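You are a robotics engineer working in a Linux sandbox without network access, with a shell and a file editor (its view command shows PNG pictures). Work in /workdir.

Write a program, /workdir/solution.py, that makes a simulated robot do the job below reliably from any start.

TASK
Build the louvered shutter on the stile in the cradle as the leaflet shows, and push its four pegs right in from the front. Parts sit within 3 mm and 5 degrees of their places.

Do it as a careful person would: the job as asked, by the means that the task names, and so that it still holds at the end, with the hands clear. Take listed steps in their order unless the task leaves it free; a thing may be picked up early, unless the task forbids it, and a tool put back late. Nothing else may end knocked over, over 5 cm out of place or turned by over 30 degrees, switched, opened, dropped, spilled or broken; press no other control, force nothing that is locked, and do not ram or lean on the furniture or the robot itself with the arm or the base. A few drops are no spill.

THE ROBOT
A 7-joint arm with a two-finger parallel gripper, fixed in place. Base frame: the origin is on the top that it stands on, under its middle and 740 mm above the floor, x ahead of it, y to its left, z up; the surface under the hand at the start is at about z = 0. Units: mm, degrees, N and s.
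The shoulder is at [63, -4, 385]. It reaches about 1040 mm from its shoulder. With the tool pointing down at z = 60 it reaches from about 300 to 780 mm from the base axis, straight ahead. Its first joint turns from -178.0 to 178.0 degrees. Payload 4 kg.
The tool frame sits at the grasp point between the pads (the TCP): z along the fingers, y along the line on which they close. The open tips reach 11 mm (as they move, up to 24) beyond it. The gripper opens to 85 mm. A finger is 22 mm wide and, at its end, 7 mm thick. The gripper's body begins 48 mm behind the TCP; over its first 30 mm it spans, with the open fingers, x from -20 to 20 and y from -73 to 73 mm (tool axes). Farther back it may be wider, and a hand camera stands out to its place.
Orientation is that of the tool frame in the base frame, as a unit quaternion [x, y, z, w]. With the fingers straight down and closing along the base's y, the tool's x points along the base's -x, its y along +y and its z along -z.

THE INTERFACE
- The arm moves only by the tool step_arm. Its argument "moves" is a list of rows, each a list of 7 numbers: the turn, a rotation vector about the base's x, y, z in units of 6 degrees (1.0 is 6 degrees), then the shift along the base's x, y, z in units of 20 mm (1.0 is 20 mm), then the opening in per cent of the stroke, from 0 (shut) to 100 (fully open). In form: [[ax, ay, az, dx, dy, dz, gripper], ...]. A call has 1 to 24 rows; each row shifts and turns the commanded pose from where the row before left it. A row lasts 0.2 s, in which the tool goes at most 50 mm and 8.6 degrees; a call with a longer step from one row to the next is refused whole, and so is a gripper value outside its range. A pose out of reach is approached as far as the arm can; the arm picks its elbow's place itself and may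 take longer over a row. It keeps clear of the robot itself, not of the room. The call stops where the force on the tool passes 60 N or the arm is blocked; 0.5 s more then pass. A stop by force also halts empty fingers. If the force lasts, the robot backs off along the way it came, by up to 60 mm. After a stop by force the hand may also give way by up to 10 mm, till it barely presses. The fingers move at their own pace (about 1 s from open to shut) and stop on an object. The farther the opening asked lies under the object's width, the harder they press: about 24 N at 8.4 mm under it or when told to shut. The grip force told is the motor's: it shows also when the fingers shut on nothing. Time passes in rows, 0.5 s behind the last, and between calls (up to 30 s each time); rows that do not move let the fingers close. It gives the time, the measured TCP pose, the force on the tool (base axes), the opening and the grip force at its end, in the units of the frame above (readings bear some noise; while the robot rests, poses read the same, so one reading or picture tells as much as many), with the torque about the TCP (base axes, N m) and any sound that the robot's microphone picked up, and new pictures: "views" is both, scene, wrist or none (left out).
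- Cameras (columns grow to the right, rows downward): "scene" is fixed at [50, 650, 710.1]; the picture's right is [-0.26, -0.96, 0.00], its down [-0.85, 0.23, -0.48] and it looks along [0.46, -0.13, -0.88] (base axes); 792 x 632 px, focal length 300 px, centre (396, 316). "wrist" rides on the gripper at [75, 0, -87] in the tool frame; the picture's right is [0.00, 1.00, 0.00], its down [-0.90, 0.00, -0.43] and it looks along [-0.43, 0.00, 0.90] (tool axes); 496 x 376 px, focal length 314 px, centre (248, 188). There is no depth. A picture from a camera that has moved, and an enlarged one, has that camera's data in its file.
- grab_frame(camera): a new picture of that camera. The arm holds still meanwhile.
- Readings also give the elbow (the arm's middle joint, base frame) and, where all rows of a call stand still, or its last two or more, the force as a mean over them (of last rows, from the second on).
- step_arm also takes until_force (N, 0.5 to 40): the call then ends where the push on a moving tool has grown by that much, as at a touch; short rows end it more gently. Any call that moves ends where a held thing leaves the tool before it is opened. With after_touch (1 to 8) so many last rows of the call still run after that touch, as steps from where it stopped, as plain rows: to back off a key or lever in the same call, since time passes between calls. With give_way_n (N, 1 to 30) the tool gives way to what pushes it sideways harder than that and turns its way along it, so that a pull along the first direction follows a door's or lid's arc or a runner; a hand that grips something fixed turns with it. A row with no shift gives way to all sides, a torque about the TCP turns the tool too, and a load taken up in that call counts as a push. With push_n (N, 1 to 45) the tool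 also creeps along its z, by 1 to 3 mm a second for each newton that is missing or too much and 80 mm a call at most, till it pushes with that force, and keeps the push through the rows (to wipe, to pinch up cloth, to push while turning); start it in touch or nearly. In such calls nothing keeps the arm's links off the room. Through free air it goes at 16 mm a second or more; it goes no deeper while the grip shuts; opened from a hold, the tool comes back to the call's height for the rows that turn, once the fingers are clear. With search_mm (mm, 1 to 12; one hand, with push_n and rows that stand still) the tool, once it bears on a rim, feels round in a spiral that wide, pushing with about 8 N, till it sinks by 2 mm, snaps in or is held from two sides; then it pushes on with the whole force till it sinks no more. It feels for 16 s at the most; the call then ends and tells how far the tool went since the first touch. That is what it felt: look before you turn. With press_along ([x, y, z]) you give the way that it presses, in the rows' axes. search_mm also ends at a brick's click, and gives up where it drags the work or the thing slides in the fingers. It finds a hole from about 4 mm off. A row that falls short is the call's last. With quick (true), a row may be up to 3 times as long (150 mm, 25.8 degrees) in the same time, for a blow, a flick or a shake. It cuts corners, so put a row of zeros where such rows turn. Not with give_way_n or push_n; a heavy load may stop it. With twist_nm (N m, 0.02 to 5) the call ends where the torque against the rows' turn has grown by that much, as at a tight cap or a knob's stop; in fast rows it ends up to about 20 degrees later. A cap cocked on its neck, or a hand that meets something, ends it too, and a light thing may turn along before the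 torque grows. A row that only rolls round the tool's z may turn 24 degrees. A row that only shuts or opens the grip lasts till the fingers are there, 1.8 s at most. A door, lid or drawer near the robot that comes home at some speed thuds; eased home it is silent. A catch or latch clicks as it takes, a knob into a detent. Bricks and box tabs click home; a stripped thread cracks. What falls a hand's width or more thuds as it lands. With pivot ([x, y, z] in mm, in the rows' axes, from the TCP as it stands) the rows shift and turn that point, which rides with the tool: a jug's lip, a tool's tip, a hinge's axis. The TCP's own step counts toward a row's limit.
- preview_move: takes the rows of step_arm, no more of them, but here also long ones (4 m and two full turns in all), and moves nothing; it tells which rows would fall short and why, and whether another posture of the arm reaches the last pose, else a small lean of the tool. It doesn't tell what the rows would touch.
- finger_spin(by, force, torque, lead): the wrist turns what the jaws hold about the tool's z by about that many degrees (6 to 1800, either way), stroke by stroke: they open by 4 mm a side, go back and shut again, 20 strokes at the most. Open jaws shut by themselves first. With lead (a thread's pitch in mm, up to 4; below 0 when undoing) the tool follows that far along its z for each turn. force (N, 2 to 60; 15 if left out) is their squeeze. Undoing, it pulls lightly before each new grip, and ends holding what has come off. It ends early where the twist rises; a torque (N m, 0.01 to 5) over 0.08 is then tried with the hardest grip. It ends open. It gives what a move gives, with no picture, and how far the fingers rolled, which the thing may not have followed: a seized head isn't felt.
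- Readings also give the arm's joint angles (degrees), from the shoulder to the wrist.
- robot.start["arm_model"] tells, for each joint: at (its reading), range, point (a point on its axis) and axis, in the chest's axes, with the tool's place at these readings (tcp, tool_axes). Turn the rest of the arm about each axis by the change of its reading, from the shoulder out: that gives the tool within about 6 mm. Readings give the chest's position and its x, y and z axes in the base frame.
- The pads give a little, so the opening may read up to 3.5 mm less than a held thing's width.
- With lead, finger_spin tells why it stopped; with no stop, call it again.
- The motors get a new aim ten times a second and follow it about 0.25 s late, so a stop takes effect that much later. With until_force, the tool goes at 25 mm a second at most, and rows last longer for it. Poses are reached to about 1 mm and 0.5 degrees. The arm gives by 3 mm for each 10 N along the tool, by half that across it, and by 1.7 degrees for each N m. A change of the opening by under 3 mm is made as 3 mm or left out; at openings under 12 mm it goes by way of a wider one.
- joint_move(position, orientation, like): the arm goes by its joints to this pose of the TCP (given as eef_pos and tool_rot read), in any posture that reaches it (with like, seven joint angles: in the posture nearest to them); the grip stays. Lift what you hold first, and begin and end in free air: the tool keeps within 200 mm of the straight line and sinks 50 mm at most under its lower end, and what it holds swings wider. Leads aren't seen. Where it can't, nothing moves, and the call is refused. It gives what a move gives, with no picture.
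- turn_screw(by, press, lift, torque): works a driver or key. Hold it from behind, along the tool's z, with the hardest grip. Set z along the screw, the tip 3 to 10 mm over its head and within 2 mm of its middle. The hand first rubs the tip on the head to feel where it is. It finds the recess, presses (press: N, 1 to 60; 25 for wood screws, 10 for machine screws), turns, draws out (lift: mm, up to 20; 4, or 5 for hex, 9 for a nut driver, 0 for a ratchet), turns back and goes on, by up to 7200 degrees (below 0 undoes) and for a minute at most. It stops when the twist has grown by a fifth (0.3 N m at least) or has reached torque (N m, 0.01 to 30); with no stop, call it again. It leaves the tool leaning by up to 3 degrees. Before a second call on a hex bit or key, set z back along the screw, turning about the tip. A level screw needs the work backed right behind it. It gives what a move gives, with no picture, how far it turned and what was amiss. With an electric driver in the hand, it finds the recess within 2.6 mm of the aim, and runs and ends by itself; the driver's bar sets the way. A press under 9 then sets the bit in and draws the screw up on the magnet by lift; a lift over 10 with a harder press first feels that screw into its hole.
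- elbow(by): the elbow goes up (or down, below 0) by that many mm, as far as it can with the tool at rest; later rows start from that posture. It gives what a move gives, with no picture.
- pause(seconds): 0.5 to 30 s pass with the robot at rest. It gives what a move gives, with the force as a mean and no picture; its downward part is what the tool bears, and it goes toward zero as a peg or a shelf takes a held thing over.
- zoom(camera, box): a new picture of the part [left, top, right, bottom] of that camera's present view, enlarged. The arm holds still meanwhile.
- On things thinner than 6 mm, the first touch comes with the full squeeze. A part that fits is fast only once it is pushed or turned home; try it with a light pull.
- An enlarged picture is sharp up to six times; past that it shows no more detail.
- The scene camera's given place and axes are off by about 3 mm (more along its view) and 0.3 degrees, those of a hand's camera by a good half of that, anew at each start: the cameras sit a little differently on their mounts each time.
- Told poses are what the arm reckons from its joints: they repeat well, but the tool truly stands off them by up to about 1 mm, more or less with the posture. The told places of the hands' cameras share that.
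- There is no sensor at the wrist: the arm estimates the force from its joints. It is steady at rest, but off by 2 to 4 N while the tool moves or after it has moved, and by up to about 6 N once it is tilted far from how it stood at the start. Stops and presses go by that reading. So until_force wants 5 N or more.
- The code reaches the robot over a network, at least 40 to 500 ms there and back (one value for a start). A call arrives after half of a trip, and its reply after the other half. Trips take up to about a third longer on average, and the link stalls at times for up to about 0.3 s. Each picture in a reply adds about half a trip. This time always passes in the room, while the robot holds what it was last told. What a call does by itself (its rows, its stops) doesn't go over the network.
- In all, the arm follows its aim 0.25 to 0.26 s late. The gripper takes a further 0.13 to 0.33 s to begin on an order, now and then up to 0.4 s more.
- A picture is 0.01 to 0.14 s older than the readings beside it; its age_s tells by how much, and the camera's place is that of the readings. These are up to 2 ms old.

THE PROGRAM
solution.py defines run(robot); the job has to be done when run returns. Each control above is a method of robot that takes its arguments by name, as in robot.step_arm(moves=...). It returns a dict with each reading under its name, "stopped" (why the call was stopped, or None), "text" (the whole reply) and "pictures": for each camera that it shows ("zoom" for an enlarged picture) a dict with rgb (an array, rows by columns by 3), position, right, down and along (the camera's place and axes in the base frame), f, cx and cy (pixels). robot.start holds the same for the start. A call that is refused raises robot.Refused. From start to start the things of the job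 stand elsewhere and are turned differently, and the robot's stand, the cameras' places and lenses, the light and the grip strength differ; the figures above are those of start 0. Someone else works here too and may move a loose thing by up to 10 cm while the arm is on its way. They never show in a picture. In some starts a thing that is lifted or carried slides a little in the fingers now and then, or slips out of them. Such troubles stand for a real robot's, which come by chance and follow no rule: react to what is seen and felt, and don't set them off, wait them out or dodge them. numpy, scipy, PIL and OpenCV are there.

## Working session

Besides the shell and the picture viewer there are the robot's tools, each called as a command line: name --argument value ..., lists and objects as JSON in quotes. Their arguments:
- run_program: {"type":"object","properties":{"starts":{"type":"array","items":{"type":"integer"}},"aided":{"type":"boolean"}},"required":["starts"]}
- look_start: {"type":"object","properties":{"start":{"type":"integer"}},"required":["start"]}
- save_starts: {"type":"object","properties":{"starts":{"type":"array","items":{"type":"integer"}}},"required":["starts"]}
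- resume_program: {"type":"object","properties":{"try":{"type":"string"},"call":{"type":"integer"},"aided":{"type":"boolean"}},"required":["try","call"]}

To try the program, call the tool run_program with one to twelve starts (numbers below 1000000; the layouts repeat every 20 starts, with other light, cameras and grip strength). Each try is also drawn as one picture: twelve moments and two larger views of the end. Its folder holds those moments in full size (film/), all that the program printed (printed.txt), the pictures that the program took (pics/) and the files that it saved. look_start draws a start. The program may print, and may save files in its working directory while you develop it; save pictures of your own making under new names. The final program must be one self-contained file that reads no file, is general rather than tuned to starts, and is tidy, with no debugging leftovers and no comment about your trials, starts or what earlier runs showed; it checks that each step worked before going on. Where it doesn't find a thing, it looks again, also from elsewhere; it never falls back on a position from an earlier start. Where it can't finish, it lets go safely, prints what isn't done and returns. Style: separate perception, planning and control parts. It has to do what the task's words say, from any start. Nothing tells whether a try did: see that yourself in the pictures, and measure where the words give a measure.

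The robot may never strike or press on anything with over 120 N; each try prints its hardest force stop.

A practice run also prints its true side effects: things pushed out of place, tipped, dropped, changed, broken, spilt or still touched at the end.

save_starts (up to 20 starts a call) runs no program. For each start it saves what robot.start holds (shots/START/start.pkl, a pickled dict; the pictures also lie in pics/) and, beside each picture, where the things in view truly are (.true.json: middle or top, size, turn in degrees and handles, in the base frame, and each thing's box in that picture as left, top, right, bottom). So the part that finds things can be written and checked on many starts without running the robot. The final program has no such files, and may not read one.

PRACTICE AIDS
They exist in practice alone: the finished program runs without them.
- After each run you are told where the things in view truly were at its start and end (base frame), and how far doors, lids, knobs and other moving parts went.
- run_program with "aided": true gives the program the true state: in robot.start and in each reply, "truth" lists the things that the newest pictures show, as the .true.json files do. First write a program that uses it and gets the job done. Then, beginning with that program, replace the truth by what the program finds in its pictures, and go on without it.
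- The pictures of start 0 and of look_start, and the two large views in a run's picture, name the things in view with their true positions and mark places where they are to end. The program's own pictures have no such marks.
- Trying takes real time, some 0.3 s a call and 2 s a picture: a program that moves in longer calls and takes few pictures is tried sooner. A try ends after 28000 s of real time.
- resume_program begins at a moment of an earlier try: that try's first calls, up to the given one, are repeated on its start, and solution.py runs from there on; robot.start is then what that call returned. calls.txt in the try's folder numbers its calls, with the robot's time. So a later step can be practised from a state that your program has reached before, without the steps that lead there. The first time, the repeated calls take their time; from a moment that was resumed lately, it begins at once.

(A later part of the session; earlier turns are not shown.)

```bash
cd /workdir; cat src/m_arm.py; sed -n '/^def fit_lying/,/^def calibrate/p' src/c_view.py | head -150; grep -n "^def \|^class " src/c_view.py src/b_parts.py src/a_base.py
```

```text
# =============================================================================
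# Control
# =============================================================================


class Arm:
    """The robot, with a record of the pose and the opening last asked of it and of what it holds."""

    STROKE = 85.0

    def __init__(self, robot, planner):
        self.robot, self.planner = robot, planner
        self.reading = robot.start
        self.aim = self.pose
        self.opening = self.STROKE
        self.mount = Pose()
        self.held, self.grip, self.held_width = None, None, 0.0
        self.first_view = View(robot.start["pictures"]["wrist"])
        self.camera = self.pose.inverse() @ self.first_view.told

    @property
    def pose(self):
        return Pose(self.reading["eef_pos"], Rotation.from_quat(self.reading["tool_rot"]).as_matrix())

    @property
    def joints(self):
        return np.array(self.reading["joint angles"], float)

    @property
    def force(self):
        return np.array(self.reading["ft_force"], float)

    @property
    def width(self):
        return self.reading["width"]

    def _row(self, start, end):
        row = [*rotvec_of(end.R @ start.R.T) / 6, *(end.p - start.p) / 20, 100 * self.opening / self.STROKE]
        return [float(value) for value in row]

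    def _aim_after(self, stop, poses):
        """Where the robot's commanded pose is after a call through these poses."""
        if not stop:
            return poses[-1]
        row = re.search(r"row (\d+).*row's line", stop)
        if row is None:
            return self.pose
        start, end = poses[int(row[1]) - 1], poses[int(row[1])]
        line = end.p - start.p
        return start.toward(end, (self.pose.p - start.p) @ line / max(line @ line, 1e-6))

    def _note(self, reading, poses):
        """Takes in the reply to a move through the poses. False if the robot stopped on the way."""
        self.reading = reading
        self.aim = self._aim_after(reading["stopped"], poses)
        if self.held is not None and (self.width < self.held_width - 6 or "left the tool" in (reading["stopped"] or "")):
            name, self.held = self.held.kind.name, None
            raise Setback(f"the {name} slipped out of the fingers")
        return not reading["stopped"]

    def follow(self, poses, **options):
        """One row to each pose in turn. False if the robot stopped on the way."""
        for first in range(0, len(poses), 24):
            batch = [self.aim, *poses[first:first + 24]]
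            rows = [self._row(*pair) for pair in zip(batch, batch[1:])]
            if not self._note(self.robot.step_arm(moves=rows, **options), batch):
                return False
        return True

    def move(self, *poses, step=30.0, spin=7.5, **options):
        """Along straight lines through the poses. False if the robot stopped on the way."""
        stops = [self.aim, *poses]
        return self.follow([pose for pair in zip(stops, stops[1:]) for pose in straight(*pair, step, spin)], **options)

    def steered(self, goal):
        """The pose to ask for in order to reach the goal, given how the arm now lags behind its aim."""
        pose = self.pose
        return Pose(goal.p + self.aim.p - pose.p, self.aim.R @ pose.R.T @ goal.R)

    def _swing(self, pose, joints):
        """By an even turn of all joints to a pose. False if the robot stopped on the way."""
        try:
            reading = self.robot.joint_move(position=pose.p.tolist(), like=joints.tolist(),
                                            orientation=Rotation.from_matrix(pose.R).as_quat().tolist())
        except self.robot.Refused:
            return self.move(*(step for step, _ in self.planner.kinematics.sweep(self.joints, joints)[:-1]), pose)
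        return self._note(reading, [self.aim, pose])

    def travel(self, goal, opening=None):
        """To the goal by a clear route, the fingers going to the opening meanwhile."""
        start, regrip = self.aim, opening is not None and abs(opening - self.opening) > 1
        gap = max(self.width, opening) if regrip else self.width
        (top, _), *stations = Trip(self.planner, start, self.joints, goal, gap, self.held).stations()
        self.opening = opening if regrip else self.opening
        arrived = (top is start or self.move(top, step=45)) and all(self._swing(*station) for station in stations)
        if arrived and (self.aim is not goal or (regrip and top is start)):
            arrived = self.move(goal, step=45)
        if arrived and np.linalg.norm(self.pose.p - goal.p) > 3:
            arrived = self.move(goal)
        if not arrived or np.linalg.norm(self.pose.p - goal.p) > 5:
            raise Setback("the arm fell short of its goal")

    def feel(self, goal, step=5.0, force=10.0):
        """Slowly in a straight line until something is in the way. Returns how far the tool fell short."""
        way, end = unit(goal.p - self.aim.p), goal.p + self.pose.p - self.aim.p
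        for _ in range(4):
            start = self.pose
            if self.move(goal, step=step, until_force=force) or (self.pose.p - start.p) @ way < 0.7:
                break
        return (end - self.pose.p) @ way

    def set_opening(self, opening):
        self.opening = opening
        self.follow([self.aim])
        return self.width

    def release(self, slack):
        """Opens the fingers a little, and returns the part that they held, at its present pose."""
        part, self.held = self.carried, None
        self.set_opening(max(self.held_width, self.grip.width) + slack)
        return part

    @property
    def carried(self):
        """The held part in the base frame."""
        return Part(self.held.kind, self.pose @ self.held.pose)

    def holding_at(self, pose):
        """The tool's pose when the held part is at this one."""
        return pose @ self.held.pose.inverse()

    def view(self, points=None):
        """A picture from the hand camera, enlarged round the points if there are any."""
        if points is None:
            picture = self.robot.grab_frame(camera="wrist")["pictures"]["wrist"]
        else:
            box = self.first_view.box_round(points, self.pose @ self.camera @ self.mount)
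            picture = self.robot.zoom(camera="wrist", box=box)["pictures"]["zoom"]
        return View(picture, self.mount, hand_solid(self.width).at(self.pose))


def fit_lying(views, kind, guess, ground, reaches=(4.0, 2.0, 0.8)):
    """The fit of a part near a guess: as it would rest on the ground's solids, or else askew like the guess."""
    rest, fits = settled(kind, guess, ground), []
    if Part(kind, guess).lies_like(rest, 7.5):
        rough = Fit(views, kind, rest, (5, 5, 0, 0, 0, 5), reaches[:-1], ground)
        fits.append(Fit(views, kind, settled(kind, rough.pose, ground), (2, 2, 0, 0, 0, 1), reaches[-2:], ground))
    if not fits or (fits[0].support < 0.9 and not Part(kind, guess).lies_like(rest, 0.5)):
        fits.append(Fit(views, kind, guess, (3, 3, 1, 1, 1, 2), reaches, ground))
    return fits[-1] if fits[-1].support > fits[0].support + 0.06 else fits[0]


def fit_held(views, held, tool, obstacles):
    """The fit of a held part, which can slide and turn only in the plane of the pads.

    The long stile shows too little of its ends to tell a slide along it.
    """
    closing = np.abs(held.pose.R[1]) > 0.5
    slides = [0.2 if held.kind is UPPER_STILE else 3, 2, 2]
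    freedom = (*np.where(closing, 0.3, slides), *np.where(closing, 3, 0.45))
    fits = []
    for swing in (0, 4, -4, 8, -8, 13, -13, 19, -19):
        guess = tool @ held.pose.turned(swing * EY, 8 * EZ)
        fits.append(Fit(views, held.kind, guess, freedom, (4.0, 1.5, 0.7), obstacles))
        if fits[-1].support > 0.8:
            break
    return max(fits, key=lambda fit: fit.support)


def fit_placed(views, part, obstacles):
    """The fit of a part that is in its known place, which shows the small errors of the hand's pose there."""
    shifts = 1.5 - 0.8 * np.abs(part.pose.R[2])
    return Fit(views, part.kind, part.pose, (*shifts, *(0.1 * np.abs(part.pose.R[2]))), (3.0, 1.2, 0.6), obstacles)


def is_in_place(views, part, obstacles):
    """Whether a part that was built in shows where it belongs, give or take some lean."""
    return Fit(views, part.kind, part.pose, (1, 1.5, 3, 0.5, 2, 0.7), (6.0, 3.0, 1.5, 0.8), obstacles).support > 0.5


def peg_gap(views, seat, stile, obstacles):
    """How far a peg stands out from its seat in a stile; infinite if it isn't seen there."""
    seen = fit_placed(views, stile, obstacles + PEG.solid.at(seat))
    seat = seen.pose @ stile.pose.inverse() @ seat if seen.support > 0.5 else seat
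    fits = [Fit(views, PEG, seat.shifted(-gap * seat.x), (3, 1, 0.5, 2, 2, 2), (3.0, 1.5, 0.8), obstacles + stile.solid)
            for gap in (0, 3, 6, 10, 14)]
    fit = max(fits, key=lambda fit: fit.count * fit.support)
    return -seat.local(fit.pose.p)[0] if fit.support > 0.5 else np.inf


def find_parts(views, kind, count, table, centre, ground, hidden):
    """Up to `count` loose parts of a kind; the hidden solids are left out of the pictures."""
    guesses = [guess for level in kind.pattern.levels
               for guess in Plan(views, kind.pattern, table, level, centre, 660, hidden).candidates(0.5, count + 4)]
    found = []
    for score, guess in sorted(guesses, key=lambda guess: -guess[0]):
        if any(part.solid.distance(guess.p[None] * [1, 1, 0] + part.pose.p * EZ)[0] < 0
               and (kind is PEG or abs(part.pose.x @ guess.x) > 0.95) for _, part in found):
            continue
        fit = fit_lying(views, kind, settled(kind, guess, ground), ground)
        if score + fit.support > 1.15:
            found.append((score + fit.support, Part(kind, fit.pose)))
    return [part for _, part in sorted(found, key=lambda item: -item[0])[:count]]


# -----------------------------------------------------------------------------
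# Finding a part that may lie in any way.

def stray_spots(views, kind, table, centre, known, overhang):
    """Scores and places near the table where the kind's colour shows with no known solid to explain it."""
    reach, width = max(6.0, kind.half[0] / 2), 0.7 * kind.half[1]
    patch, spots = Pattern(kind.pattern.colour, [], [(-reach, reach, -width, width)], [], kind.pattern.cell), []
    for level in (10, 45):
        plan = Plan(views, patch, table, level, centre, 660, known.grown(3))
        plan.likeness[overhang(plan.points) > 70] = -0.5
        spots += [(score, pose.p) for score, pose in plan.candidates(0.12, 300)]
    return spots


class Silhouettes:
    """Where some views show a kind's colour round a spot (1) and where they don't (-1).

    They tell nothing (0) where a known solid shows, or a stretch of that colour too broad for a part.
    """

    def __init__(self, views, kind, table, known, spot):
        self.views, self.kind, self.spot, self.maps = views, kind, spot, []
        for view in views:
            colour = colour_map(view.rgb, kind.pattern.colour, table)
            size = int((kind.width + 45) * view.f / np.linalg.norm(view.camera.p - spot))
            broad = cv2.morphologyEx((colour > 0.3).astype(np.uint8), cv2.MORPH_OPEN, np.ones((size, size)))
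            narrow = 1 - cv2.dilate(broad, np.ones((9, 9)))
            self.maps.append(view.clear * view.free_of(known.grown(1.5)) * narrow * (2 * colour - 1))

    def _votes(self, points):
        """Each view's value at a 2-D array of points."""
        pixels = [view.project(points) for view in self.views]
        return np.array([view.sample(values, where) * view.inside(where)
                         for view, values, where in zip(self.views, self.maps, pixels)])

    def cover(self, places, axes):
        """For each pose, the area of the kind's colour that the part would cover, less that of other colours."""
        points = self.kind.solid.skin(self.kind.length / 9) * 0.9
        points = places[:, None] + points @ axes.transpose(0, 2, 1)
        votes = np.where(points[..., 2] < -1, -1, self._votes(points)).mean(axis=2)
        faces = np.prod(self.kind.half) / self.kind.half
        areas = [np.abs(np.einsum("ij,ijk->ik", unit(view.camera.p - places), axes)) @ faces for view in self.views]
        return (votes * areas).sum(axis=0)

    def poses(self):
        """Poses near the spot that match the silhouettes, found by trying many and varying the best."""
        spot, length, random = self.spot, self.kind.length, np.random.default_rng(0)
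        ticks = np.linspace(-1, 1, 70) * (0.7 * length + 50)
        grid = np.stack(np.meshgrid(spot[0] + ticks, spot[1] + ticks, np.arange(3, 150, 5)), axis=-1)
        votes = self._votes(grid.reshape(len(ticks), -1, 3)).reshape(len(self.views), -1)
        hull = grid.reshape(-1, 3)[(votes.min(axis=0) > -0.3) & (votes.sum(axis=0) > 1.2)]
        if len(hull) < 10:
            return []
        first, second = hull[random.integers(len(hull), size=(2, 3000))]
        along = unit(second - first + random.normal(size=first.shape))
        across = unit(np.cross(along, random.normal(size=first.shape)))
        places, axes = (first + second) / 2, np.stack([along, across, np.cross(along, across)], axis=2)
        for spread in np.geomspace(length / 12, 0.7, 14):
            best = np.repeat(np.argsort(-self.cover(places, axes))[:100], 15)
            steps = spread * random.normal(size=(len(best), 6)) * random.random((len(best), 1))
            places = places[best] + steps[:, :3]
            axes = axes[best] @ Rotation.from_rotvec(2 * steps[:, 3:] / [self.kind.width, length, length]).as_matrix()
        return [Pose(places[i], axes[i]) for i in np.argsort(-self.cover(places, axes))[:60:20]]


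def find_stray(views, kind, table, spot, known, ground):
    """A part near a spot that is not one of the known solids, however it lies, or None."""
    silhouettes = Silhouettes(views, kind, table, known, spot)

    def best_fit(guesses):
        fits = [Fit(views, kind, guess, (4, 4, 4, 10, 3, 3), (5.0, 2.5, 1.2, 0.8), ground) for guess in guesses]
        covers = silhouettes.cover(*(np.array(values) for values in zip(*((fit.pose.p, fit.pose.R) for fit in fits))))
        return max((fit for fit, cover in zip(fits, covers) if cover >= min(0.5 * covers.max(), covers.max())),
                   key=lambda fit: fit.count * fit.support * (1 + fit.end_support))

    poses = silhouettes.poses()
    if not poses:
        return None
    poses += [Pose(pose.p, axes_from(np.cross(pose.x, np.cross(EZ, pose.x)), np.cross(EZ, pose.x))) for pose in poses]
    fit = best_fit(pose @ quarter_turns(count) for pose in poses for count in range(4 // len(kind.alike)))
    for _ in range(2):
        pose = max((fit.pose @ quarter_turns(count) for count in kind.alike), key=lambda pose: pose.z[2])
        beside = [pose.shifted(shift * pose.y) for shift in np.linspace(-1, 1, 7) * kind.half[1]]
        fit = best_fit(beside + [settled(kind, guess, ground) for guess in beside]
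                       + [pose.shifted(shift * pose.x) for shift in np.linspace(-1, 1, 12) * kind.length / 7])
    if fit.support < 0.5:
src/c_view.py:8:class View:
src/c_view.py:66:class EdgeMatches:
src/c_view.py:124:def robust(misses, worth=60):
src/c_view.py:129:class Fit:
src/c_view.py:164:def calibrate(views, stile):
src/c_view.py:182:def ramp(values, low, high):
src/c_view.py:186:def colour_map(rgb, colour, table):
src/c_view.py:205:def table_colour(view):
src/c_view.py:213:class Plan:
src/c_view.py:256:def find_lower_stile(view, centre, robot_place):
src/c_view.py:268:def find_leaflet(views, table, stile):
src/c_view.py:274:def fit_lying(views, kind, guess, ground, reaches=(4.0, 2.0, 0.8)):
src/c_view.py:285:def fit_held(views, held, tool, obstacles):
src/c_view.py:302:def fit_placed(views, part, obstacles):
src/c_view.py:308:def is_in_place(views, part, obstacles):
src/c_view.py:313:def peg_gap(views, seat, stile, obstacles):
src/c_view.py:323:def find_parts(views, kind, count, table, centre, ground, hidden):
src/c_view.py:341:def stray_spots(views, kind, table, centre, known, overhang):
src/c_view.py:352:class Silhouettes:
src/c_view.py:403:def find_stray(views, kind, table, spot, known, ground):
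src/b_parts.py:4:def tip_reach(opening):
src/b_parts.py:9:def strut(start, end, half_x, half_y):
src/b_parts.py:16:def finger_solids(opening):
src/b_parts.py:39:def hand_solid(opening):
src/b_parts.py:44:def hand_skin(opening):
src/b_parts.py:57:class Pattern:
src/b_parts.py:68:class Kind:
src/b_parts.py:84:def quarter_turns(count):
src/b_parts.py:88:def centred(half_x, half_y, half_z):
src/b_parts.py:92:def margins(x0, x1, half_y, gap=2.0, width=5.0):
src/b_parts.py:98:def stile_outline(up):
src/b_parts.py:110:def slotted_face(up):
src/b_parts.py:120:def slot_patches():
src/b_parts.py:127:def rail_outline():
src/b_parts.py:166:class Part:
src/b_parts.py:191:def on_table(kind, pose):
src/b_parts.py:196:def settled(kind, pose, ground):
src/a_base.py:24:def unit(vector):
src/a_base.py:29:def sin(angle):
src/a_base.py:33:def cos(angle):
src/a_base.py:37:def heading(angle):
src/a_base.py:42:def bearing(vector):
src/a_base.py:46:def angle_between(first, second):
src/a_base.py:50:def turn(rotvec):
src/a_base.py:55:def rotvec_of(matrix):
src/a_base.py:59:def axes_from(z_axis, y_hint):
src/a_base.py:66:class Pose:
src/a_base.py:111:class Solid:
src/a_base.py:181:class Outline:
```

```bash
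cd /workdir; sed -n '55,96p;136,208p' src/b_parts.py; sed -n '/^class Fit/,/^def calibrate/p' src/c_view.py; tail -8 src/c_view.py; cat dev/inject.py
```

```text
class Pattern:
    """How a thing is told from above, on a map with cells of some size at one of some levels.

    `face` and `around` are rectangles (x0, x1, y0, y1) that do and don't have its colour.
    """

    def __init__(self, colour, levels, face, around, cell=3.0, reversible=True):
        self.colour, self.levels, self.face, self.around = colour, levels, face, around
        self.cell, self.reversible = cell, reversible


class Kind:
    """A kind of part: how many there are, its shape and its look.

    After any of the quarter turns about its length that are `alike`, it is the same as before.
    """

    def __init__(self, name, count, alike, solid, outline, pattern):
        self.name, self.count, self.alike = name, count, alike
        self.solid, self.outline, self.pattern = solid, outline, pattern
        self.half = solid.halves[0]
        self.width = 2 * self.half[1]
        self.skin = solid.skin(8.0)
        self.length = np.ptp(self.skin[:, 0])
        self.underside = self.skin[self.skin[:, 2] < 0]


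def quarter_turns(count):
    return Pose(axes=turn(90 * count * EX))


def centred(half_x, half_y, half_z):
    return Solid.box((-half_x, half_x), (-half_y, half_y), (-half_z, half_z))


def margins(x0, x1, half_y, gap=2.0, width=5.0):
    """Four strips round a rectangle."""
    return [(x0, x1, half_y + gap, half_y + gap + width), (x0, x1, -half_y - gap - width, -half_y - gap),
            (x0 - gap - width, x0 - gap, -half_y, half_y), (x1 + gap, x1 + gap + width, -half_y, half_y)]

LOWER_STILE = Kind("lower stile", 1, [0], centred(195, 15, 18), stile_outline(1) + slotted_face(1),
                   Pattern("bright", [54], [(-194, 194, -14, 14)], slot_patches()))
UPPER_STILE = Kind("upper stile", 1, [0], centred(195, 15, 18), stile_outline(-1) + slotted_face(-1),
                   Pattern("cream", [28], [(-193, 193, -12, 12), (-193, -180, -12, 12), (180, 193, -12, 12)],
                           margins(-195, 195, 15, gap=7)))
RAIL = Kind("rail", 2, [0, 2], centred(62, 22.5, 15) + centred(89, 14, 5), rail_outline(),
            Pattern("cream", [22], [(-60, 60, -20, 20), (62, 86, -12, 12), (-86, -62, -12, 12)],
                    margins(-89, 89, 22.5, gap=6)))
SLAT = Kind("slat", 10, [0, 2], centred(73.5, 16, 3),
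            Outline.bar((-73.5, 14.5, 1.5), (-72, 16, 3), (72, 16, 3), (73.5, 14.5, 1.5)),
            Pattern("yellow", [16, 5, 40], [(-72, 72, -15, 15)], margins(-73.5, 73.5, 16)))
PEG = Kind("peg", 4, [0, 1, 2, 3], centred(7, 8, 8) + Solid.box((-11, 35), (-3, 3), (-3, 3)),
           Outline.bar((-11, 3, 3), (-7, 8, 8), (7, 8, 8)) + Outline.bar((0, 3, 3), (33.5, 3, 3), (35, 1.5, 1.5)),
           Pattern("brown", [9, 27], [(-8, 6, -7, 7), (8, 34, -2.5, 2.5)],
                   margins(-11, 35, 8, gap=4) + [(13, 35, 6, 11), (13, 35, -11, -6)], 2.0, False))

TABLE = Solid.box((-2000, 2000), (-2000, 2000), (-500, 0))

# The cradle, with the two sticks that are fixed beside it, in the lower stile's frame: -y is the front.
CRADLE = sum([Solid.box((-215, 215), (-40, 40), (-36, -18)), Solid.box((-211, 211), (-16, 16), (-18, -6))]
             + [Solid.box((x - 25, x + 25), (-33, 33), (-18, 8)) for x in (-100, 100)]
             + [Solid.box((-341, 281), (y - 6.5, y + 6.5), (-36, -24)) for y in (-113, -193)], Solid())

# The leaflet on its stand, from the middle of its lower edge; it leans toward y.
LEAFLET = (Solid.box((-218, 218), (-5, 12), (0, 315)).at(Pose(axes=turn(-30 * EX)))
           + Solid.box((-218, 218), (100, 190), (0, 180)))
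LEAFLET_FOOT = Pattern("white", [0], [(-208, 208, 3, 12)],
                       [(-208, 208, -12, -3), (218, 232, 0, 8), (-232, -218, 0, 8)], reversible=False)


class Part:
    """A part of some kind at a pose. A `stray` one was dropped or moved, and may lie on others."""

    def __init__(self, kind, pose, stray=False):
        self.kind, self.pose, self.stray = kind, pose, stray

    @property
    def solid(self):
        return self.kind.solid.at(self.pose)

    @property
    def side(self):
        """The number of quarter turns about the part's length that brings its z nearest to straight up."""
        return int(np.argmax([(self.pose @ quarter_turns(count)).z[2] for count in range(4)]))

    def stances(self):
        """The poses that describe this part equally well, with the same side up."""
        return [self.pose, self.pose.reversed()] if self.kind.pattern.reversible else [self.pose]

    def lies_like(self, pose, slack):
        """Whether both ends of the part are that near to where they would be at the pose."""
        probes = np.array([[1, 1, 0], [-1, -1, 0]]) * [self.kind.length / 2, self.kind.half[1], 0]
        return any(np.abs(stance(probes) - pose(probes)).max() < slack for stance in self.stances())


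def on_table(kind, pose):
    """The pose moved up or down until the part touches the table."""
    return pose.shifted(-pose(kind.skin)[:, 2].min() * EZ)


def settled(kind, pose, ground):
    """The pose in which a part rests on the ground's solids when laid at this place and bearing."""
    level = Pose(pose.p * [1, 1, 0], turn(bearing(pose.x) * EZ))
    points = kind.underside
    inset = points - np.clip(points, -3.0, 3.0)
    lifts = ground.near(level.p, 220).top_under(level(inset), 70.0) - points[:, 2]
    planes = ConvexHull(np.vstack([np.column_stack([points[:, :2], lifts]), -100 * EZ])).equations
    planes = planes[planes[:, 2] > 0.01]
    heights = -planes[:, 3] / planes[:, 2]
    best = np.argmin(heights - 0.1 * planes[:, 2])
    return level @ Pose(heights[best] * EZ, axes_from(planes[best, :3], np.cross(planes[best, :3], EX)))


class Fit:
    """A part's pose, refined from a guess until its outline lies on the pictures' edges.

    `freedom` gives, for the part's three shifts and three turns, how far the guess may be
    off; zero holds that coordinate. `support` is the share of the visible outline that
    ends up on an edge, `end_support` that of its crosswise edges, and `count` the number
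    of points that do.
    """

    def __init__(self, views, kind, guess, freedom, reaches=(4.0, 2.0, 0.8), obstacles=Solid(), lighter=False):
        freedom = np.asarray(freedom, float)
        free, change = freedom > 0, np.zeros(6)
        self.pose, self.support, self.end_support, self.count = guess, 0.0, 0.0, 0
        for reach in reaches:
            self.matches = [EdgeMatches(view, kind, self.pose, reach, obstacles, lighter) for view in views]
            if sum(len(m.found) for m in self.matches) < 8:
                return
            noise = np.concatenate([np.maximum(0.4, 0.15 * reach * m.scale) for m in self.matches])

            def residuals(values):
                change[free] = values
                pose = guess.nudged(change)
                misses = np.concatenate([m.misses(pose) for m in self.matches])
                return np.concatenate([robust(misses / noise), values / freedom[free]])

            change[free] = least_squares(residuals, change[free], x_scale=freedom[free], max_nfev=20, ftol=1e-4).x
            self.pose = guess.nudged(change)
        self.close = [np.abs(m.misses(self.pose)) < np.maximum(0.9, 0.43 * reaches[-1] * m.scale)
                      for m in self.matches]
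        along = np.concatenate([m.outline.along[close, 0] for m, close in zip(self.matches, self.close)])
        expected = np.concatenate([m.expected.along[:, 0] for m in self.matches])
        self.count, self.support = len(along), len(along) / len(expected)
        self.end_support = (np.sum(np.abs(along) < 0.5) + 2) / (np.sum(np.abs(expected) < 0.5) + 2)


def calibrate(views, stile):
        fit = best_fit(beside + [settled(kind, guess, ground) for guess in beside]
                       + [pose.shifted(shift * pose.x) for shift in np.linspace(-1, 1, 12) * kind.length / 7])
    if fit.support < 0.5:
        return None
    pose = max((fit.pose @ quarter_turns(count) for count in kind.alike), key=lambda pose: pose.z[2])
    return Part(kind, fit_lying(views, kind, pose, ground, (2.5, 1.5, 0.8)).pose, stray=True)


# practice only: open the fingers at a random moment of a carry
class Inj: count=None; active=False; rng=None
def _drop(arm,poses):
    Inj.count=None; k=int(Inj.rng.integers(len(poses))); name=arm.held.kind.name; arm.held=None
    stops=[arm.aim,*poses[max(0,k-20):k+2]] if k<=20 else [arm.aim,*poses[:22]]
    stops+= [stops[-1]]*0
    rows=[arm._row(*p) for p in zip(stops,stops[1:])]
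    for r in rows[-2:]: r[6]=min(100,(arm.held_width+14)/0.85)
    log('INJECT',name,'at',B.world.stile.local(stops[-1].p).round())
    arm._note(arm.robot.step_arm(moves=rows),stops); arm.move(arm.aim); arm.set_opening(0)
    raise Setback(f'the {name} slipped out of the fingers (injected)')
def _due(arm):
    if Inj.count is None or arm.held is None or not Inj.active: return False
    Inj.count-=1; return Inj.count<0
_follow,_swing,_travel,_take2=Arm.follow,Arm._swing,Arm.travel,Porter.take
def follow(s,poses,**o):
    if not o and _due(s): _drop(s,poses)
    return _follow(s,poses,**o)
def swing(s,pose,joints):
    if _due(s): _drop(s,straight(s.aim,pose,35,7) if np.abs(joints-s.joints).max()<25 else [q for a,b in zip([s.aim]+[p for p,_ in s.planner.kinematics.sweep(s.joints,joints)],[p for p,_ in s.planner.kinematics.sweep(s.joints,joints)]) for q in straight(a,b,45,8)])
    return _swing(s,pose,joints)
def travel(s,*a):
    Inj.active=True
    try: return _travel(s,*a)
    finally:
        Inj.active=False
        if s.held is not None: Inj.count=None
def take(s,pick):
    if Inj.rng is None: Inj.rng=np.random.default_rng(SEED+int(abs(s.world.stile.p[0]*7+s.world.stile.p[1]*13)))
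    ok=_take2(s,pick)
    Inj.count=int(Inj.rng.integers(3)) if ok and Inj.rng.random()<PDROP[pick.part.kind.name]*(0.5 if pick.part.stray else 1) else None
    return ok
Arm.follow,Arm._swing,Arm.travel,Porter.take=follow,swing,travel,take
```

```bash
cd /workdir; ls; ls runs 2>/dev/null | tail -12; ls -d */031* 2>/dev/null; cat dev/dry.py
```

```text
dev
pics
runs
shots
solution.py
src
start0
tmp
030_start34
030_start35
030_start36
030_start47
031_start38
031_start39
031_start40
031_start42
031_start43
031_start46
031_start49
031_start52
runs/031_start38
runs/031_start39
runs/031_start40
runs/031_start42
runs/031_start43
runs/031_start46
runs/031_start49
runs/031_start52
"""dry run: planning only, perfect perception, random drops.  usage: dry.py pdrop seed layouts..."""
__name__='x'; exec(open('/workdir/dev/feas.py').read())
import types,traceback
class Refused(Exception): pass
class Dry:
    Refused=Refused
    def __init__(s,st,kin):
        s.start=st; s.kin=kin; s.pose=Pose(st['eef_pos'],Rotation.from_quat(st['tool_rot']).as_matrix()); s.q=np.array(st['joint angles']); s.w=85.; s.stop=0; s.drop=None; s.events=[]; s.n=0
    def reading(s,stopped=None):
        s.n+=1
        return {'eef_pos':s.pose.p,'tool_rot':Rotation.from_matrix(s.pose.R).as_quat(),'joint angles':s.q,'ft_force':np.zeros(3),'width':s.w,'stopped':stopped}
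    def tick(s,dt):
        if s.drop is None or B.arm.held is None: return False
        s.drop-=dt
        if s.drop>0: return False
        s.drop=None; s.stop=0; s.w=0; land(B.arm.held.kind,s.pose@B.arm.held.pose); return True
    def step_arm(s,moves,**k):
        for m in moves:
            p=s.pose.turned(np.array(m[:3])*6).shifted(np.array(m[3:6])*20); q=s.kin.nearest(p,s.q)
            if q is None: say('  ! unreachable row',p.p.round(),s.q.round()); return s.reading('fell short')
            if np.abs(q-s.q)[3:].max()>40: say('  ! jump',s.q.round(),q.round())
            s.pose,s.q=p,q; s.w=max(m[6]*0.85,s.stop)
            if m[6]>0: s.stop=0
            if s.tick(0.2): return s.reading('left the tool')
        s.tick(0.0); s.drop=s.drop and max(s.drop-0.7,0.01)
        return s.reading()
    def joint_move(s,position,like,orientation):
        like=np.array(like); sw=s.kin.sweep(s.q,like)
        for p,q in sw:
            s.pose,s.q=p,q
            if s.tick(2.8/len(sw)): return s.reading('left the tool')
        s.pose=Pose(position,Rotation.from_quat(orientation).as_matrix()); return s.reading()
def say(*a): OUT.append(' '.join(map(str,a)))
def land(kind,pose,side=None,spread=25):
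    w=B.world; ground=w.solid()
    for i in range(200):
        upright=abs(pose.x[2])>0.7 or kind is PEG
        yaw=RNG.uniform(0,360) if upright else bearing(pose.x)+RNG.normal()*20
        p=Pose(pose.p*[1,1,0]+RNG.normal(size=3)*[1,1,0]*(spread+25*(upright and kind is not PEG)+i/4),turn(yaw*EZ))
        k=(RNG.choice([0,0,0,1]) if kind is RAIL else RNG.choice([0,0,0,0,1,2,3]) if kind is UPPER_STILE else 0) if side is None else side
        r=settled(kind,p,ground) if k==0 else on_table(kind,p@quarter_turns(-k))
        if r.z[2]<0.85 and k==0: continue
        if (ground+STAND).distance(r(kind.skin)).min()<(-3 if k==0 else -0.1) or w.overhang(r.p[None])[0]>25 or r.p[2]>60: continue
        break
    part=Part(kind,r,True); HIDDEN.append(part); say('  drop',kind.name,'side',part.side,'at',w.stile.local(r.p).round(),'x',(w.stile.R.T@r.x).round(2),'z%.2f'%r.z[2],'r%.0f'%np.hypot(*r.p[:2]))
class F:
    def __init__(s,p): s.pose=p; s.support=s.end_support=1; s.count=100
fit_lying=lambda views,kind,guess,*a: F(guess)
fit_held=lambda views,held,tool,ob: F(tool@held.pose)
fit_placed=lambda views,part,ob: F(part.pose)
is_in_place=lambda *a: True
peg_gap=lambda views,*a: 0 if views else say('  ! no peg view') or 0
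Arm.view=lambda s,points=None: types.SimpleNamespace(camera=s.pose@s.camera,clear=1,free_of=lambda x:1)
def _survey(s):
    s.overview(s.OVERVIEW)
    for part in list(HIDDEN): _examine(s,part.kind,part.pose.p)
def _examine(s,kind,spot):
    views=[]; points=spot*[1,1,0]+[[x,y,25] for x in (-30,30) for y in (-30,30)]
    for _ in range(3): views+=s.look_at(points,240+0.6*kind.length,unlike=[v.camera.p for v in views])
    if len(views)<3: say('  ! views',len(views))
    part=next(p for p in HIDDEN if p.kind is kind); HIDDEN.remove(part); part.stray=True; s.world.loose.append(part); return True
Lookout.survey=_survey; Lookout.examine=_examine
class Loose(list):
    def remove(s,p): list.remove(s,p); HIDDEN.append(p)
_take=Porter.take
def take(s,pick):
    R.stop=0; s.arm.set_opening0=s.arm.set_opening
    def so(o):
        if o==0: R.stop=pick.grip.width; HIDDEN.remove(pick.part); R.drop=RNG.uniform(0.1,7) if RNG.random()<PD else None
        return Arm.set_opening(s.arm,o)
    s.arm.set_opening=so
    if pick.cost>3.5 or pick.part.stray: say('  take',pick.part.kind.name,gd(pick.grip),'c%.1f'%pick.cost)
    try: return _take(s,pick)
    finally: del s.arm.set_opening
Porter.take=take
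_lay=Porter.lay
def lay(s,rest):
    part=_lay(s,rest)
    if rest.z[2]<0.95:
        k=Part(part.kind,rest).side; k=0 if k in part.kind.alike or part.kind is RAIL else k
        part.pose=on_table(part.kind,Pose(rest.p,turn(bearing(rest.x)*EZ))@quarter_turns(-k)); say('  turned to',part.side)
    return part
Porter.lay=lay
_drag=Porter.drag
def drag(s,part):
    a=part.pose.p.copy(); t=time.time(); _drag(s,part); say('  drag',part.kind.name,(s.world.stile.R.T@(part.pose.p-a)).round(),'%.0fs'%(time.time()-t))
    if abs(part.pose.z[2])>0.85 and part.side==0: part.pose=settled(part.kind,part.pose,s.world.solid(part))
Porter.drag=drag
_pinch=Builder.pinch_peg
def pinch(s,*a): _pinch(s,*a); return 0
Builder.pinch_peg=pinch
_poke=Builder.poke_peg
def poke(s,*a): _poke(s,*a); return 0
Builder.poke_peg=poke
_print=print
def print(*a): say(' *',*a)
def fresh(s,seed=0,pd=0):
    global B,R,HIDDEN,OUT,RNG,PD
    w,pl,h=setup(s); st=start(s); R=Dry(st,pl.kinematics); B=Builder(R); B.world.__dict__.update(w.__dict__); B.world.loose=Loose(w.loose); HIDDEN=[]; OUT=[]; RNG=np.random.default_rng(seed*100+s); PD=pd
    return B
def job(s,seed,pd):
    fresh(s,seed,pd); t=time.time(); ok=True
    for name,step in B.steps()[1:]:
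        n=len(OUT)
        try: ok=B.attempt(name,step)
        except Exception: say(traceback.format_exc()); ok=False
        if len(OUT)>n: OUT.insert(n,' = '+name)
        if not ok: break
    return ok,name,time.time()-t
if sys.argv[0].endswith('dry.py'):
  for s in map(int,sys.argv[3:]):
    ok,name,t=job(s,int(sys.argv[2]),float(sys.argv[1])); _print('LAYOUT',s,'OK' if ok else 'FAILED '+name,'%.0fs'%t,R.n,flush=True)
    last=None
    for l in OUT:
        if l!=last: _print(l)
        last=l
```

```bash
cd /workdir; for s in 42 49; do echo == $s; grep -nE "PRINT|INJECT|stray|turnplan|dragplan" runs/031_start$s/log.txt | cut -c1-170 | tail -42; done; cat tmp/s0.txt tmp/s1.txt | grep -E "start52|start39|start40"; cat /tmp/bash_jobs.1000/9690ee5ac421/rc
```

```text
== 42
292:[772 1666] turnplan upper stile 3 [ 356.7  -144.76   29.73] rv [-28.79  -1.01   3.92]
300:[802 1728] stray upper stile [ 357. -144.   18.] 3 ('[ 356.39 -135.51   15.33] rv [-89.38  -3.28   3.19]', array([1.  , 0.07, 0.  ]), array([-0.07,  1.  ,  0.01]))
301:[802 1728] turnplan upper stile 1 [ 356.7  -144.76   29.73] rv [-28.79  -1.01   3.92]
309:[830 1787] stray upper stile [ 357. -144.   18.] 3 ('[ 356.1  -133.45   15.05] rv [90.    3.11  3.13]', array([1.  , 0.07, 0.  ]), array([ 0.07, -1.  , -0.  ]))
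310:[830 1787] turnplan upper stile 3 [ 356.7  -144.76   34.17] rv [   1.53  -43.81 -170.58]
318:[858 1851] stray upper stile [ 357. -145.   18.] 3 ('[ 366.23 -121.24   25.41] rv [12.    0.19  3.54]', array([1.  , 0.06, 0.  ]), array([ 0.01, -0.21,  0.98]))
323:[870 1875] PRINT upper stile: the fingers missed the upper stile
325:[888 1918] stray upper stile [ 353. -117.   18.] 3 ('[ 353.97 -120.41   15.1 ] rv [89.25  2.84  3.09]', array([1.  , 0.07, 0.  ]), array([ 0.07, -1.  ,  0.01]))
327:[888 1918] turnplan upper stile 3 [ 356.7  -144.76   29.73] rv [28.79  1.01  3.92]
331:[900 1956] INJECT upper stile at [-376.  -23.  112.]
333:[903 1960] PRINT upper stile: the upper stile slipped out of the fingers (injected)
336:[922 2002] stray upper stile [ 336. -111.   18.] 3 ('[ 337.12 -111.92   14.67] rv [101.93  -4.68  -3.64]', array([ 1.  , -0.09,  0.  ]), array([-0.09, -0.97, -0.21]))
338:[922 2002] turnplan upper stile 3 [ 356.7  -144.76   29.73] rv [28.79  1.01  3.92]
346:[952 2064] stray upper stile [ 357. -145.   18.] 3 ('[ 365.25 -164.82   14.16] rv [   4.77 -125.18 -125.4 ]', array([-1.  , -0.07, -0.  ]), array([-0.07,  1.  ,  0.  
347:[952 2064] turnplan upper stile 3 [ 356.7  -144.76   29.73] rv [-28.79  -1.01   3.92]
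355:[981 2122] stray upper stile [ 357. -144.   18.] 3 ('[ 355.57 -118.68   15.05] rv [  -4.14  125.35 -125.25]', array([-1.  , -0.07, -0.  ]), array([ 0.07, -1.  , -0.  
356:[981 2122] turnplan upper stile 1 [ 356.7  -144.76   29.73] rv [28.79  1.01  3.92]
364:[1009 2194] stray upper stile [ 356. -144.   18.] 3 ('[ 358.33 -162.45   15.12] rv [89.34  3.3   3.41]', array([1.  , 0.07, 0.  ]), array([ 0.07, -1.  ,  0.01]))
365:[1009 2194] turnplan upper stile 3 [ 356.7  -144.76   29.73] rv [28.79  1.01  3.92]
369:[1021 2221] INJECT upper stile at [-381.  -46.  117.]
371:[1024 2228] PRINT upper stile: the upper stile slipped out of the fingers (injected)
374:[1043 2271] stray upper stile [ 356. -229.   18.] 3 ('[ 357.68 -226.76   14.33] rv [  -8.82  127.22 -119.19]', array([-0.99, -0.14, -0.  ]), array([ 0.14, -0.99, -0.0
376:[1043 2271] turnplan upper stile 1 [ 356.7  -144.76   29.23] rv [   1.53  -43.81 -170.58]
384:[1072 2336] stray upper stile [ 357. -144.   18.] 3 ('[ 353.18 -123.47   15.37] rv [89.6   1.61  1.78]', array([1.  , 0.04, 0.  ]), array([ 0.04, -1.  ,  0.01]))
385:[1072 2336] turnplan upper stile 3 [ 356.7  -144.76   34.17] rv [   1.53  -43.81 -170.58]
390:[1083 2374] PRINT upper stile: the upper stile slipped out of the fingers
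393:[1102 2417] stray upper stile [ 352. -105.   18.] 3 ('[ 356.93 -103.94   23.54] rv [  -0.39   19.67 -177.81]', array([-1.  , -0.02,  0.  ]), array([ 0.01, -0.22,  0.9
399:[1116 2445] PRINT upper stile: the fingers missed the upper stile
401:[1134 2486] stray upper stile [ 352. -100.   18.] 3 ('[ 352.84 -102.11   14.41] rv [91.69  1.08  1.26]', array([1.  , 0.03, 0.  ]), array([ 0.03, -1.  , -0.03]))
403:[1134 2486] turnplan upper stile 3 [ 356.7  -144.76   34.17] rv [   1.53  -43.81 -170.58]
411:[1164 2552] stray upper stile [ 357. -145.   18.] 3 ('[ 353.75 -126.54   14.59] rv [   5.17 -119.47 -129.55]', array([-1.  , -0.09,  0.  ]), array([-0.09,  0.99,  0.0
412:[1164 2552] turnplan upper stile 3 [ 356.7  -144.76   29.73] rv [   1.53  -43.81 -170.58]
420:[1194 2626] stray upper stile [ 356. -145.   18.] 3 ('[ 356.06 -137.8    15.2 ] rv [   4.28 -125.7  -125.04]', array([-1.  , -0.07, -0.  ]), array([-0.07,  1.  , -0.0
421:[1194 2626] turnplan upper stile 3 [ 356.7  -144.76   29.73] rv [-28.79  -1.01   3.92]
429:[1224 2689] stray upper stile [ 357. -145.   18.] 3 ('[ 356.54 -134.03   15.12] rv [   4.49 -125.23 -125.2 ]', array([-1.  , -0.07, -0.  ]), array([-0.07,  1.  , -0. 
430:[1224 2689] turnplan upper stile 3 [ 356.7  -144.76   29.73] rv [-28.79  -1.01   3.92]
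438:[1254 2751] stray upper stile [ 357. -145.   18.] 3 ('[ 355.86 -132.11   15.22] rv [   4.52 -124.98 -125.31]', array([-1.  , -0.07,  0.  ]), array([-0.07,  1.  ,  0. 
439:[1254 2751] turnplan upper stile 3 [ 356.7  -144.76   29.73] rv [-28.79  -1.01   3.92]
443:[1269 2786] INJECT upper stile at [-431.  -49.   56.]
445:[1272 2790] PRINT upper stile: the upper stile slipped out of the fingers (injected)
446:[1272 2790] PRINT FAILED at upper stile
447:[1276 2797] PRINT calls 1276 time 2797.4
== 49
375:[948 2138] PRINT upper stile: the upper stile slipped out of the fingers
379:[967 2181] stray upper stile [ 352. -122.   18.] 3 ('[ 353.14 -119.62   15.67] rv [90.22 -0.06 -0.16]', array([ 1., -0., -0.]), array([-0., -1., -0.]))
381:[967 2181] turnplan upper stile 3 [ 356.5  -144.66   29.73] rv [28.79  1.01  3.92]
385:[978 2208] INJECT upper stile at [-380.  -43.  122.]
387:[981 2212] PRINT upper stile: the upper stile slipped out of the fingers (injected)
389:[999 2254] stray upper stile [ 354. -103.   18.] 3 ('[ 355.17 -105.49   15.23] rv [91.77  0.28  0.21]', array([ 1.  ,  0.01, -0.  ]), array([ 0.01, -1.  , -0.03]))
391:[999 2254] turnplan upper stile 3 [ 356.5  -144.66   29.73] rv [28.79  1.01  3.92]
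399:[1029 2316] stray upper stile [ 356. -145.   18.] 3 ('[ 357.17 -163.15   14.81] rv [   4.74 -125.19 -124.75]', array([-1.  , -0.08,  0.  ]), array([-0.08,  1.  , -0. 
400:[1029 2316] turnplan upper stile 3 [ 356.5  -144.66   29.73] rv [-28.79  -1.01   3.92]
404:[1039 2339] INJECT upper stile at [-422.  -47.  122.]
406:[1042 2343] PRINT upper stile: the upper stile slipped out of the fingers (injected)
409:[1061 2386] stray upper stile [ 363. -203.   18.] 3 ('[ 363.03 -202.35   17.82] rv [   7.55 -179.77    0.42]', array([-1.  , -0.08,  0.  ]), array([-0., -0., -1.]))
411:[1061 2386] turnplan upper stile 2 [ 358.35 -201.31   23.  ] rv [129.13  -4.51  -2.14]
415:[1073 2413] INJECT upper stile at [-374. -116.  111.]
417:[1076 2418] PRINT upper stile: the upper stile slipped out of the fingers (injected)
419:[1094 2460] stray upper stile [ 413. -124.   18.] 3 ('[ 412.71 -123.61   17.87] rv [-179.46    8.74    0.11]', array([ 1. , -0.1, -0. ]), array([-0.  ,  0.01, -1.  ])
421:[1094 2460] turnplan upper stile 2 [ 373.75 -101.98   23.  ] rv [127.91 -20.26  -9.62]
425:[1107 2489] INJECT upper stile at [-341.  -71.   62.]
428:[1110 2493] PRINT upper stile: the upper stile slipped out of the fingers (injected)
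430:[1129 2536] stray upper stile [378. -95.  18.] 3 ('[377.86 -95.21  18.37] rv [-177.2    28.29   -0.03]', array([ 0.95, -0.31, -0.  ]), array([ 0.  ,  0.01, -1.  ]))
432:[1129 2536] turnplan upper stile 2 [ 373.75 -101.98   23.  ] rv [127.91 -20.26  -9.62]
440:[1158 2595] stray upper stile [ 374. -102.   18.] 3 ('[378.95 -86.72  14.6 ] rv [ 93.29 -14.8  -13.82]', array([ 0.95, -0.31, -0.  ]), array([-0.31, -0.95, -0.07]))
441:[1158 2595] turnplan upper stile 3 [ 373.75 -101.98   29.73] rv [  6.4   40.41 157.34]
445:[1168 2624] INJECT upper stile at [-384.  -46.   94.]
448:[1171 2628] PRINT upper stile: the upper stile slipped out of the fingers (injected)
451:[1191 2673] stray upper stile [ 358. -127.   18.] 3 ('[ 358.13 -126.69   17.84] rv [168.27 -63.86  -0.15]', array([ 0.75, -0.66, -0.  ]), array([-0.,  0., -1.]))
453:[1191 2673] turnplan upper stile 2 [ 365.87 -123.62   23.  ] rv [127.28 -24.74 -11.75]
461:[1218 2730] stray upper stile [ 365. -124.   18.] 3 ('[ 372.25 -108.49   14.83] rv [ -23.14 -118.23  112.27]', array([-0.93,  0.38,  0.  ]), array([-0.38, -0.92, -0.0
462:[1218 2730] turnplan upper stile 1 [ 356.5  -144.66   29.73] rv [28.79  1.01  3.92]
470:[1243 2784] stray upper stile [ 356. -145.   18.] 3 ('[ 356.7  -156.17   15.32] rv [  -4.35  125.17 -125.6 ]', array([-1.  , -0.07,  0.  ]), array([ 0.07, -1.  ,  0. 
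471:[1243 2784] turnplan upper stile 1 [ 356.5  -144.66   29.73] rv [28.79  1.01  3.92]
479:[1273 2847] stray upper stile [ 356. -145.   18.] 3 ('[ 363.71 -152.6    16.06] rv [89.35  3.13  3.1 ]', array([ 1.  ,  0.07, -0.  ]), array([ 0.07, -1.  ,  0.01]))
480:[1273 2847] turnplan upper stile 3 [ 356.5  -144.66   29.73] rv [28.79  1.01  3.92]
488:[1302 2908] stray upper stile [ 356. -145.   18.] 3 ('[ 356.98 -153.67   15.19] rv [  -4.57  124.86 -125.62]', array([-1.  , -0.07,  0.  ]), array([ 0.07, -1.  ,  0.0
489:[1302 2908] turnplan upper stile 1 [ 356.5  -144.66   29.73] rv [28.79  1.01  3.92]
497:[1331 2969] stray upper stile [ 357. -145.   18.] 3 ('[ 357.28 -153.66   15.22] rv [  -5.09  124.41 -125.56]', array([-1.  , -0.08,  0.  ]), array([ 0.08, -1.  ,  0.0
498:[1331 2969] turnplan upper stile 1 [ 356.5  -144.66   29.73] rv [28.79  1.01  3.92]
506:[1360 3032] stray upper stile [ 356. -145.   18.] 3 ('[ 357.94 -156.01   15.27] rv [89.08  2.67  2.52]', array([ 1.  ,  0.06, -0.  ]), array([ 0.06, -1.  ,  0.02]))
507:[1360 3032] turnplan upper stile 3 [ 356.5  -144.66   29.73] rv [28.79  1.01  3.92]
512:[1371 3057] PRINT upper stile: the upper stile slipped out of the fingers
513:[1371 3057] PRINT FAILED at upper stile
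514:[1374 3063] PRINT calls 1374 time 3063.1
031_start39/stray429 slat [ 199 -306    9] s0 roll 21 0.69 0.74  234 | [ 199 -306   10] s0 roll 29 0.94 0.85  316 2s
031_start40/stray231 slat [400 152  15] s3 roll  3 0.57 0.41  164 | [397 142  15] s0 roll  0 0.89 0.94  307 2s
031_start40/stray56 slat None                                                 | [393 178  15] s0 roll  0 0.90 0.93  323 2s
031_start40/stray68 slat [396 142  18] s0 roll  9 0.75 0.53  257 | [396 141  17] s0 roll 12 0.88 0.65  280 3s
031_start40/stray150 slat [394 172  10] s0 roll  6 0.54 0.63  169 | [393 178  15] s0 roll  0 0.91 0.96  318 3s
031_start40/stray206 slat [396 149  13] s0 roll 26 0.81 0.64  236 | [396 149  15] s0 roll  0 0.85 0.94  259 2s
031_start40/stray62 slat [395 163  13] s0 roll  3 0.56 0.84  187 | [394 177  13] s0 roll  2 0.92 0.89  302 3s
031_start52/stray1032 upper [446 -30  17] s2 roll  0 0.75 0.12 1749 | [417 -29  17] s2 roll  1 0.99 0.96 2298 8s
031_start52/stray347 slat [467 -83  29] s0 roll  0 0.68 0.67  238 | [468 -84  29] s0 roll  3 0.80 0.96  284 4scat: /tmp/bash_jobs.1000/9690ee5ac421/rc: No such file or directory
```

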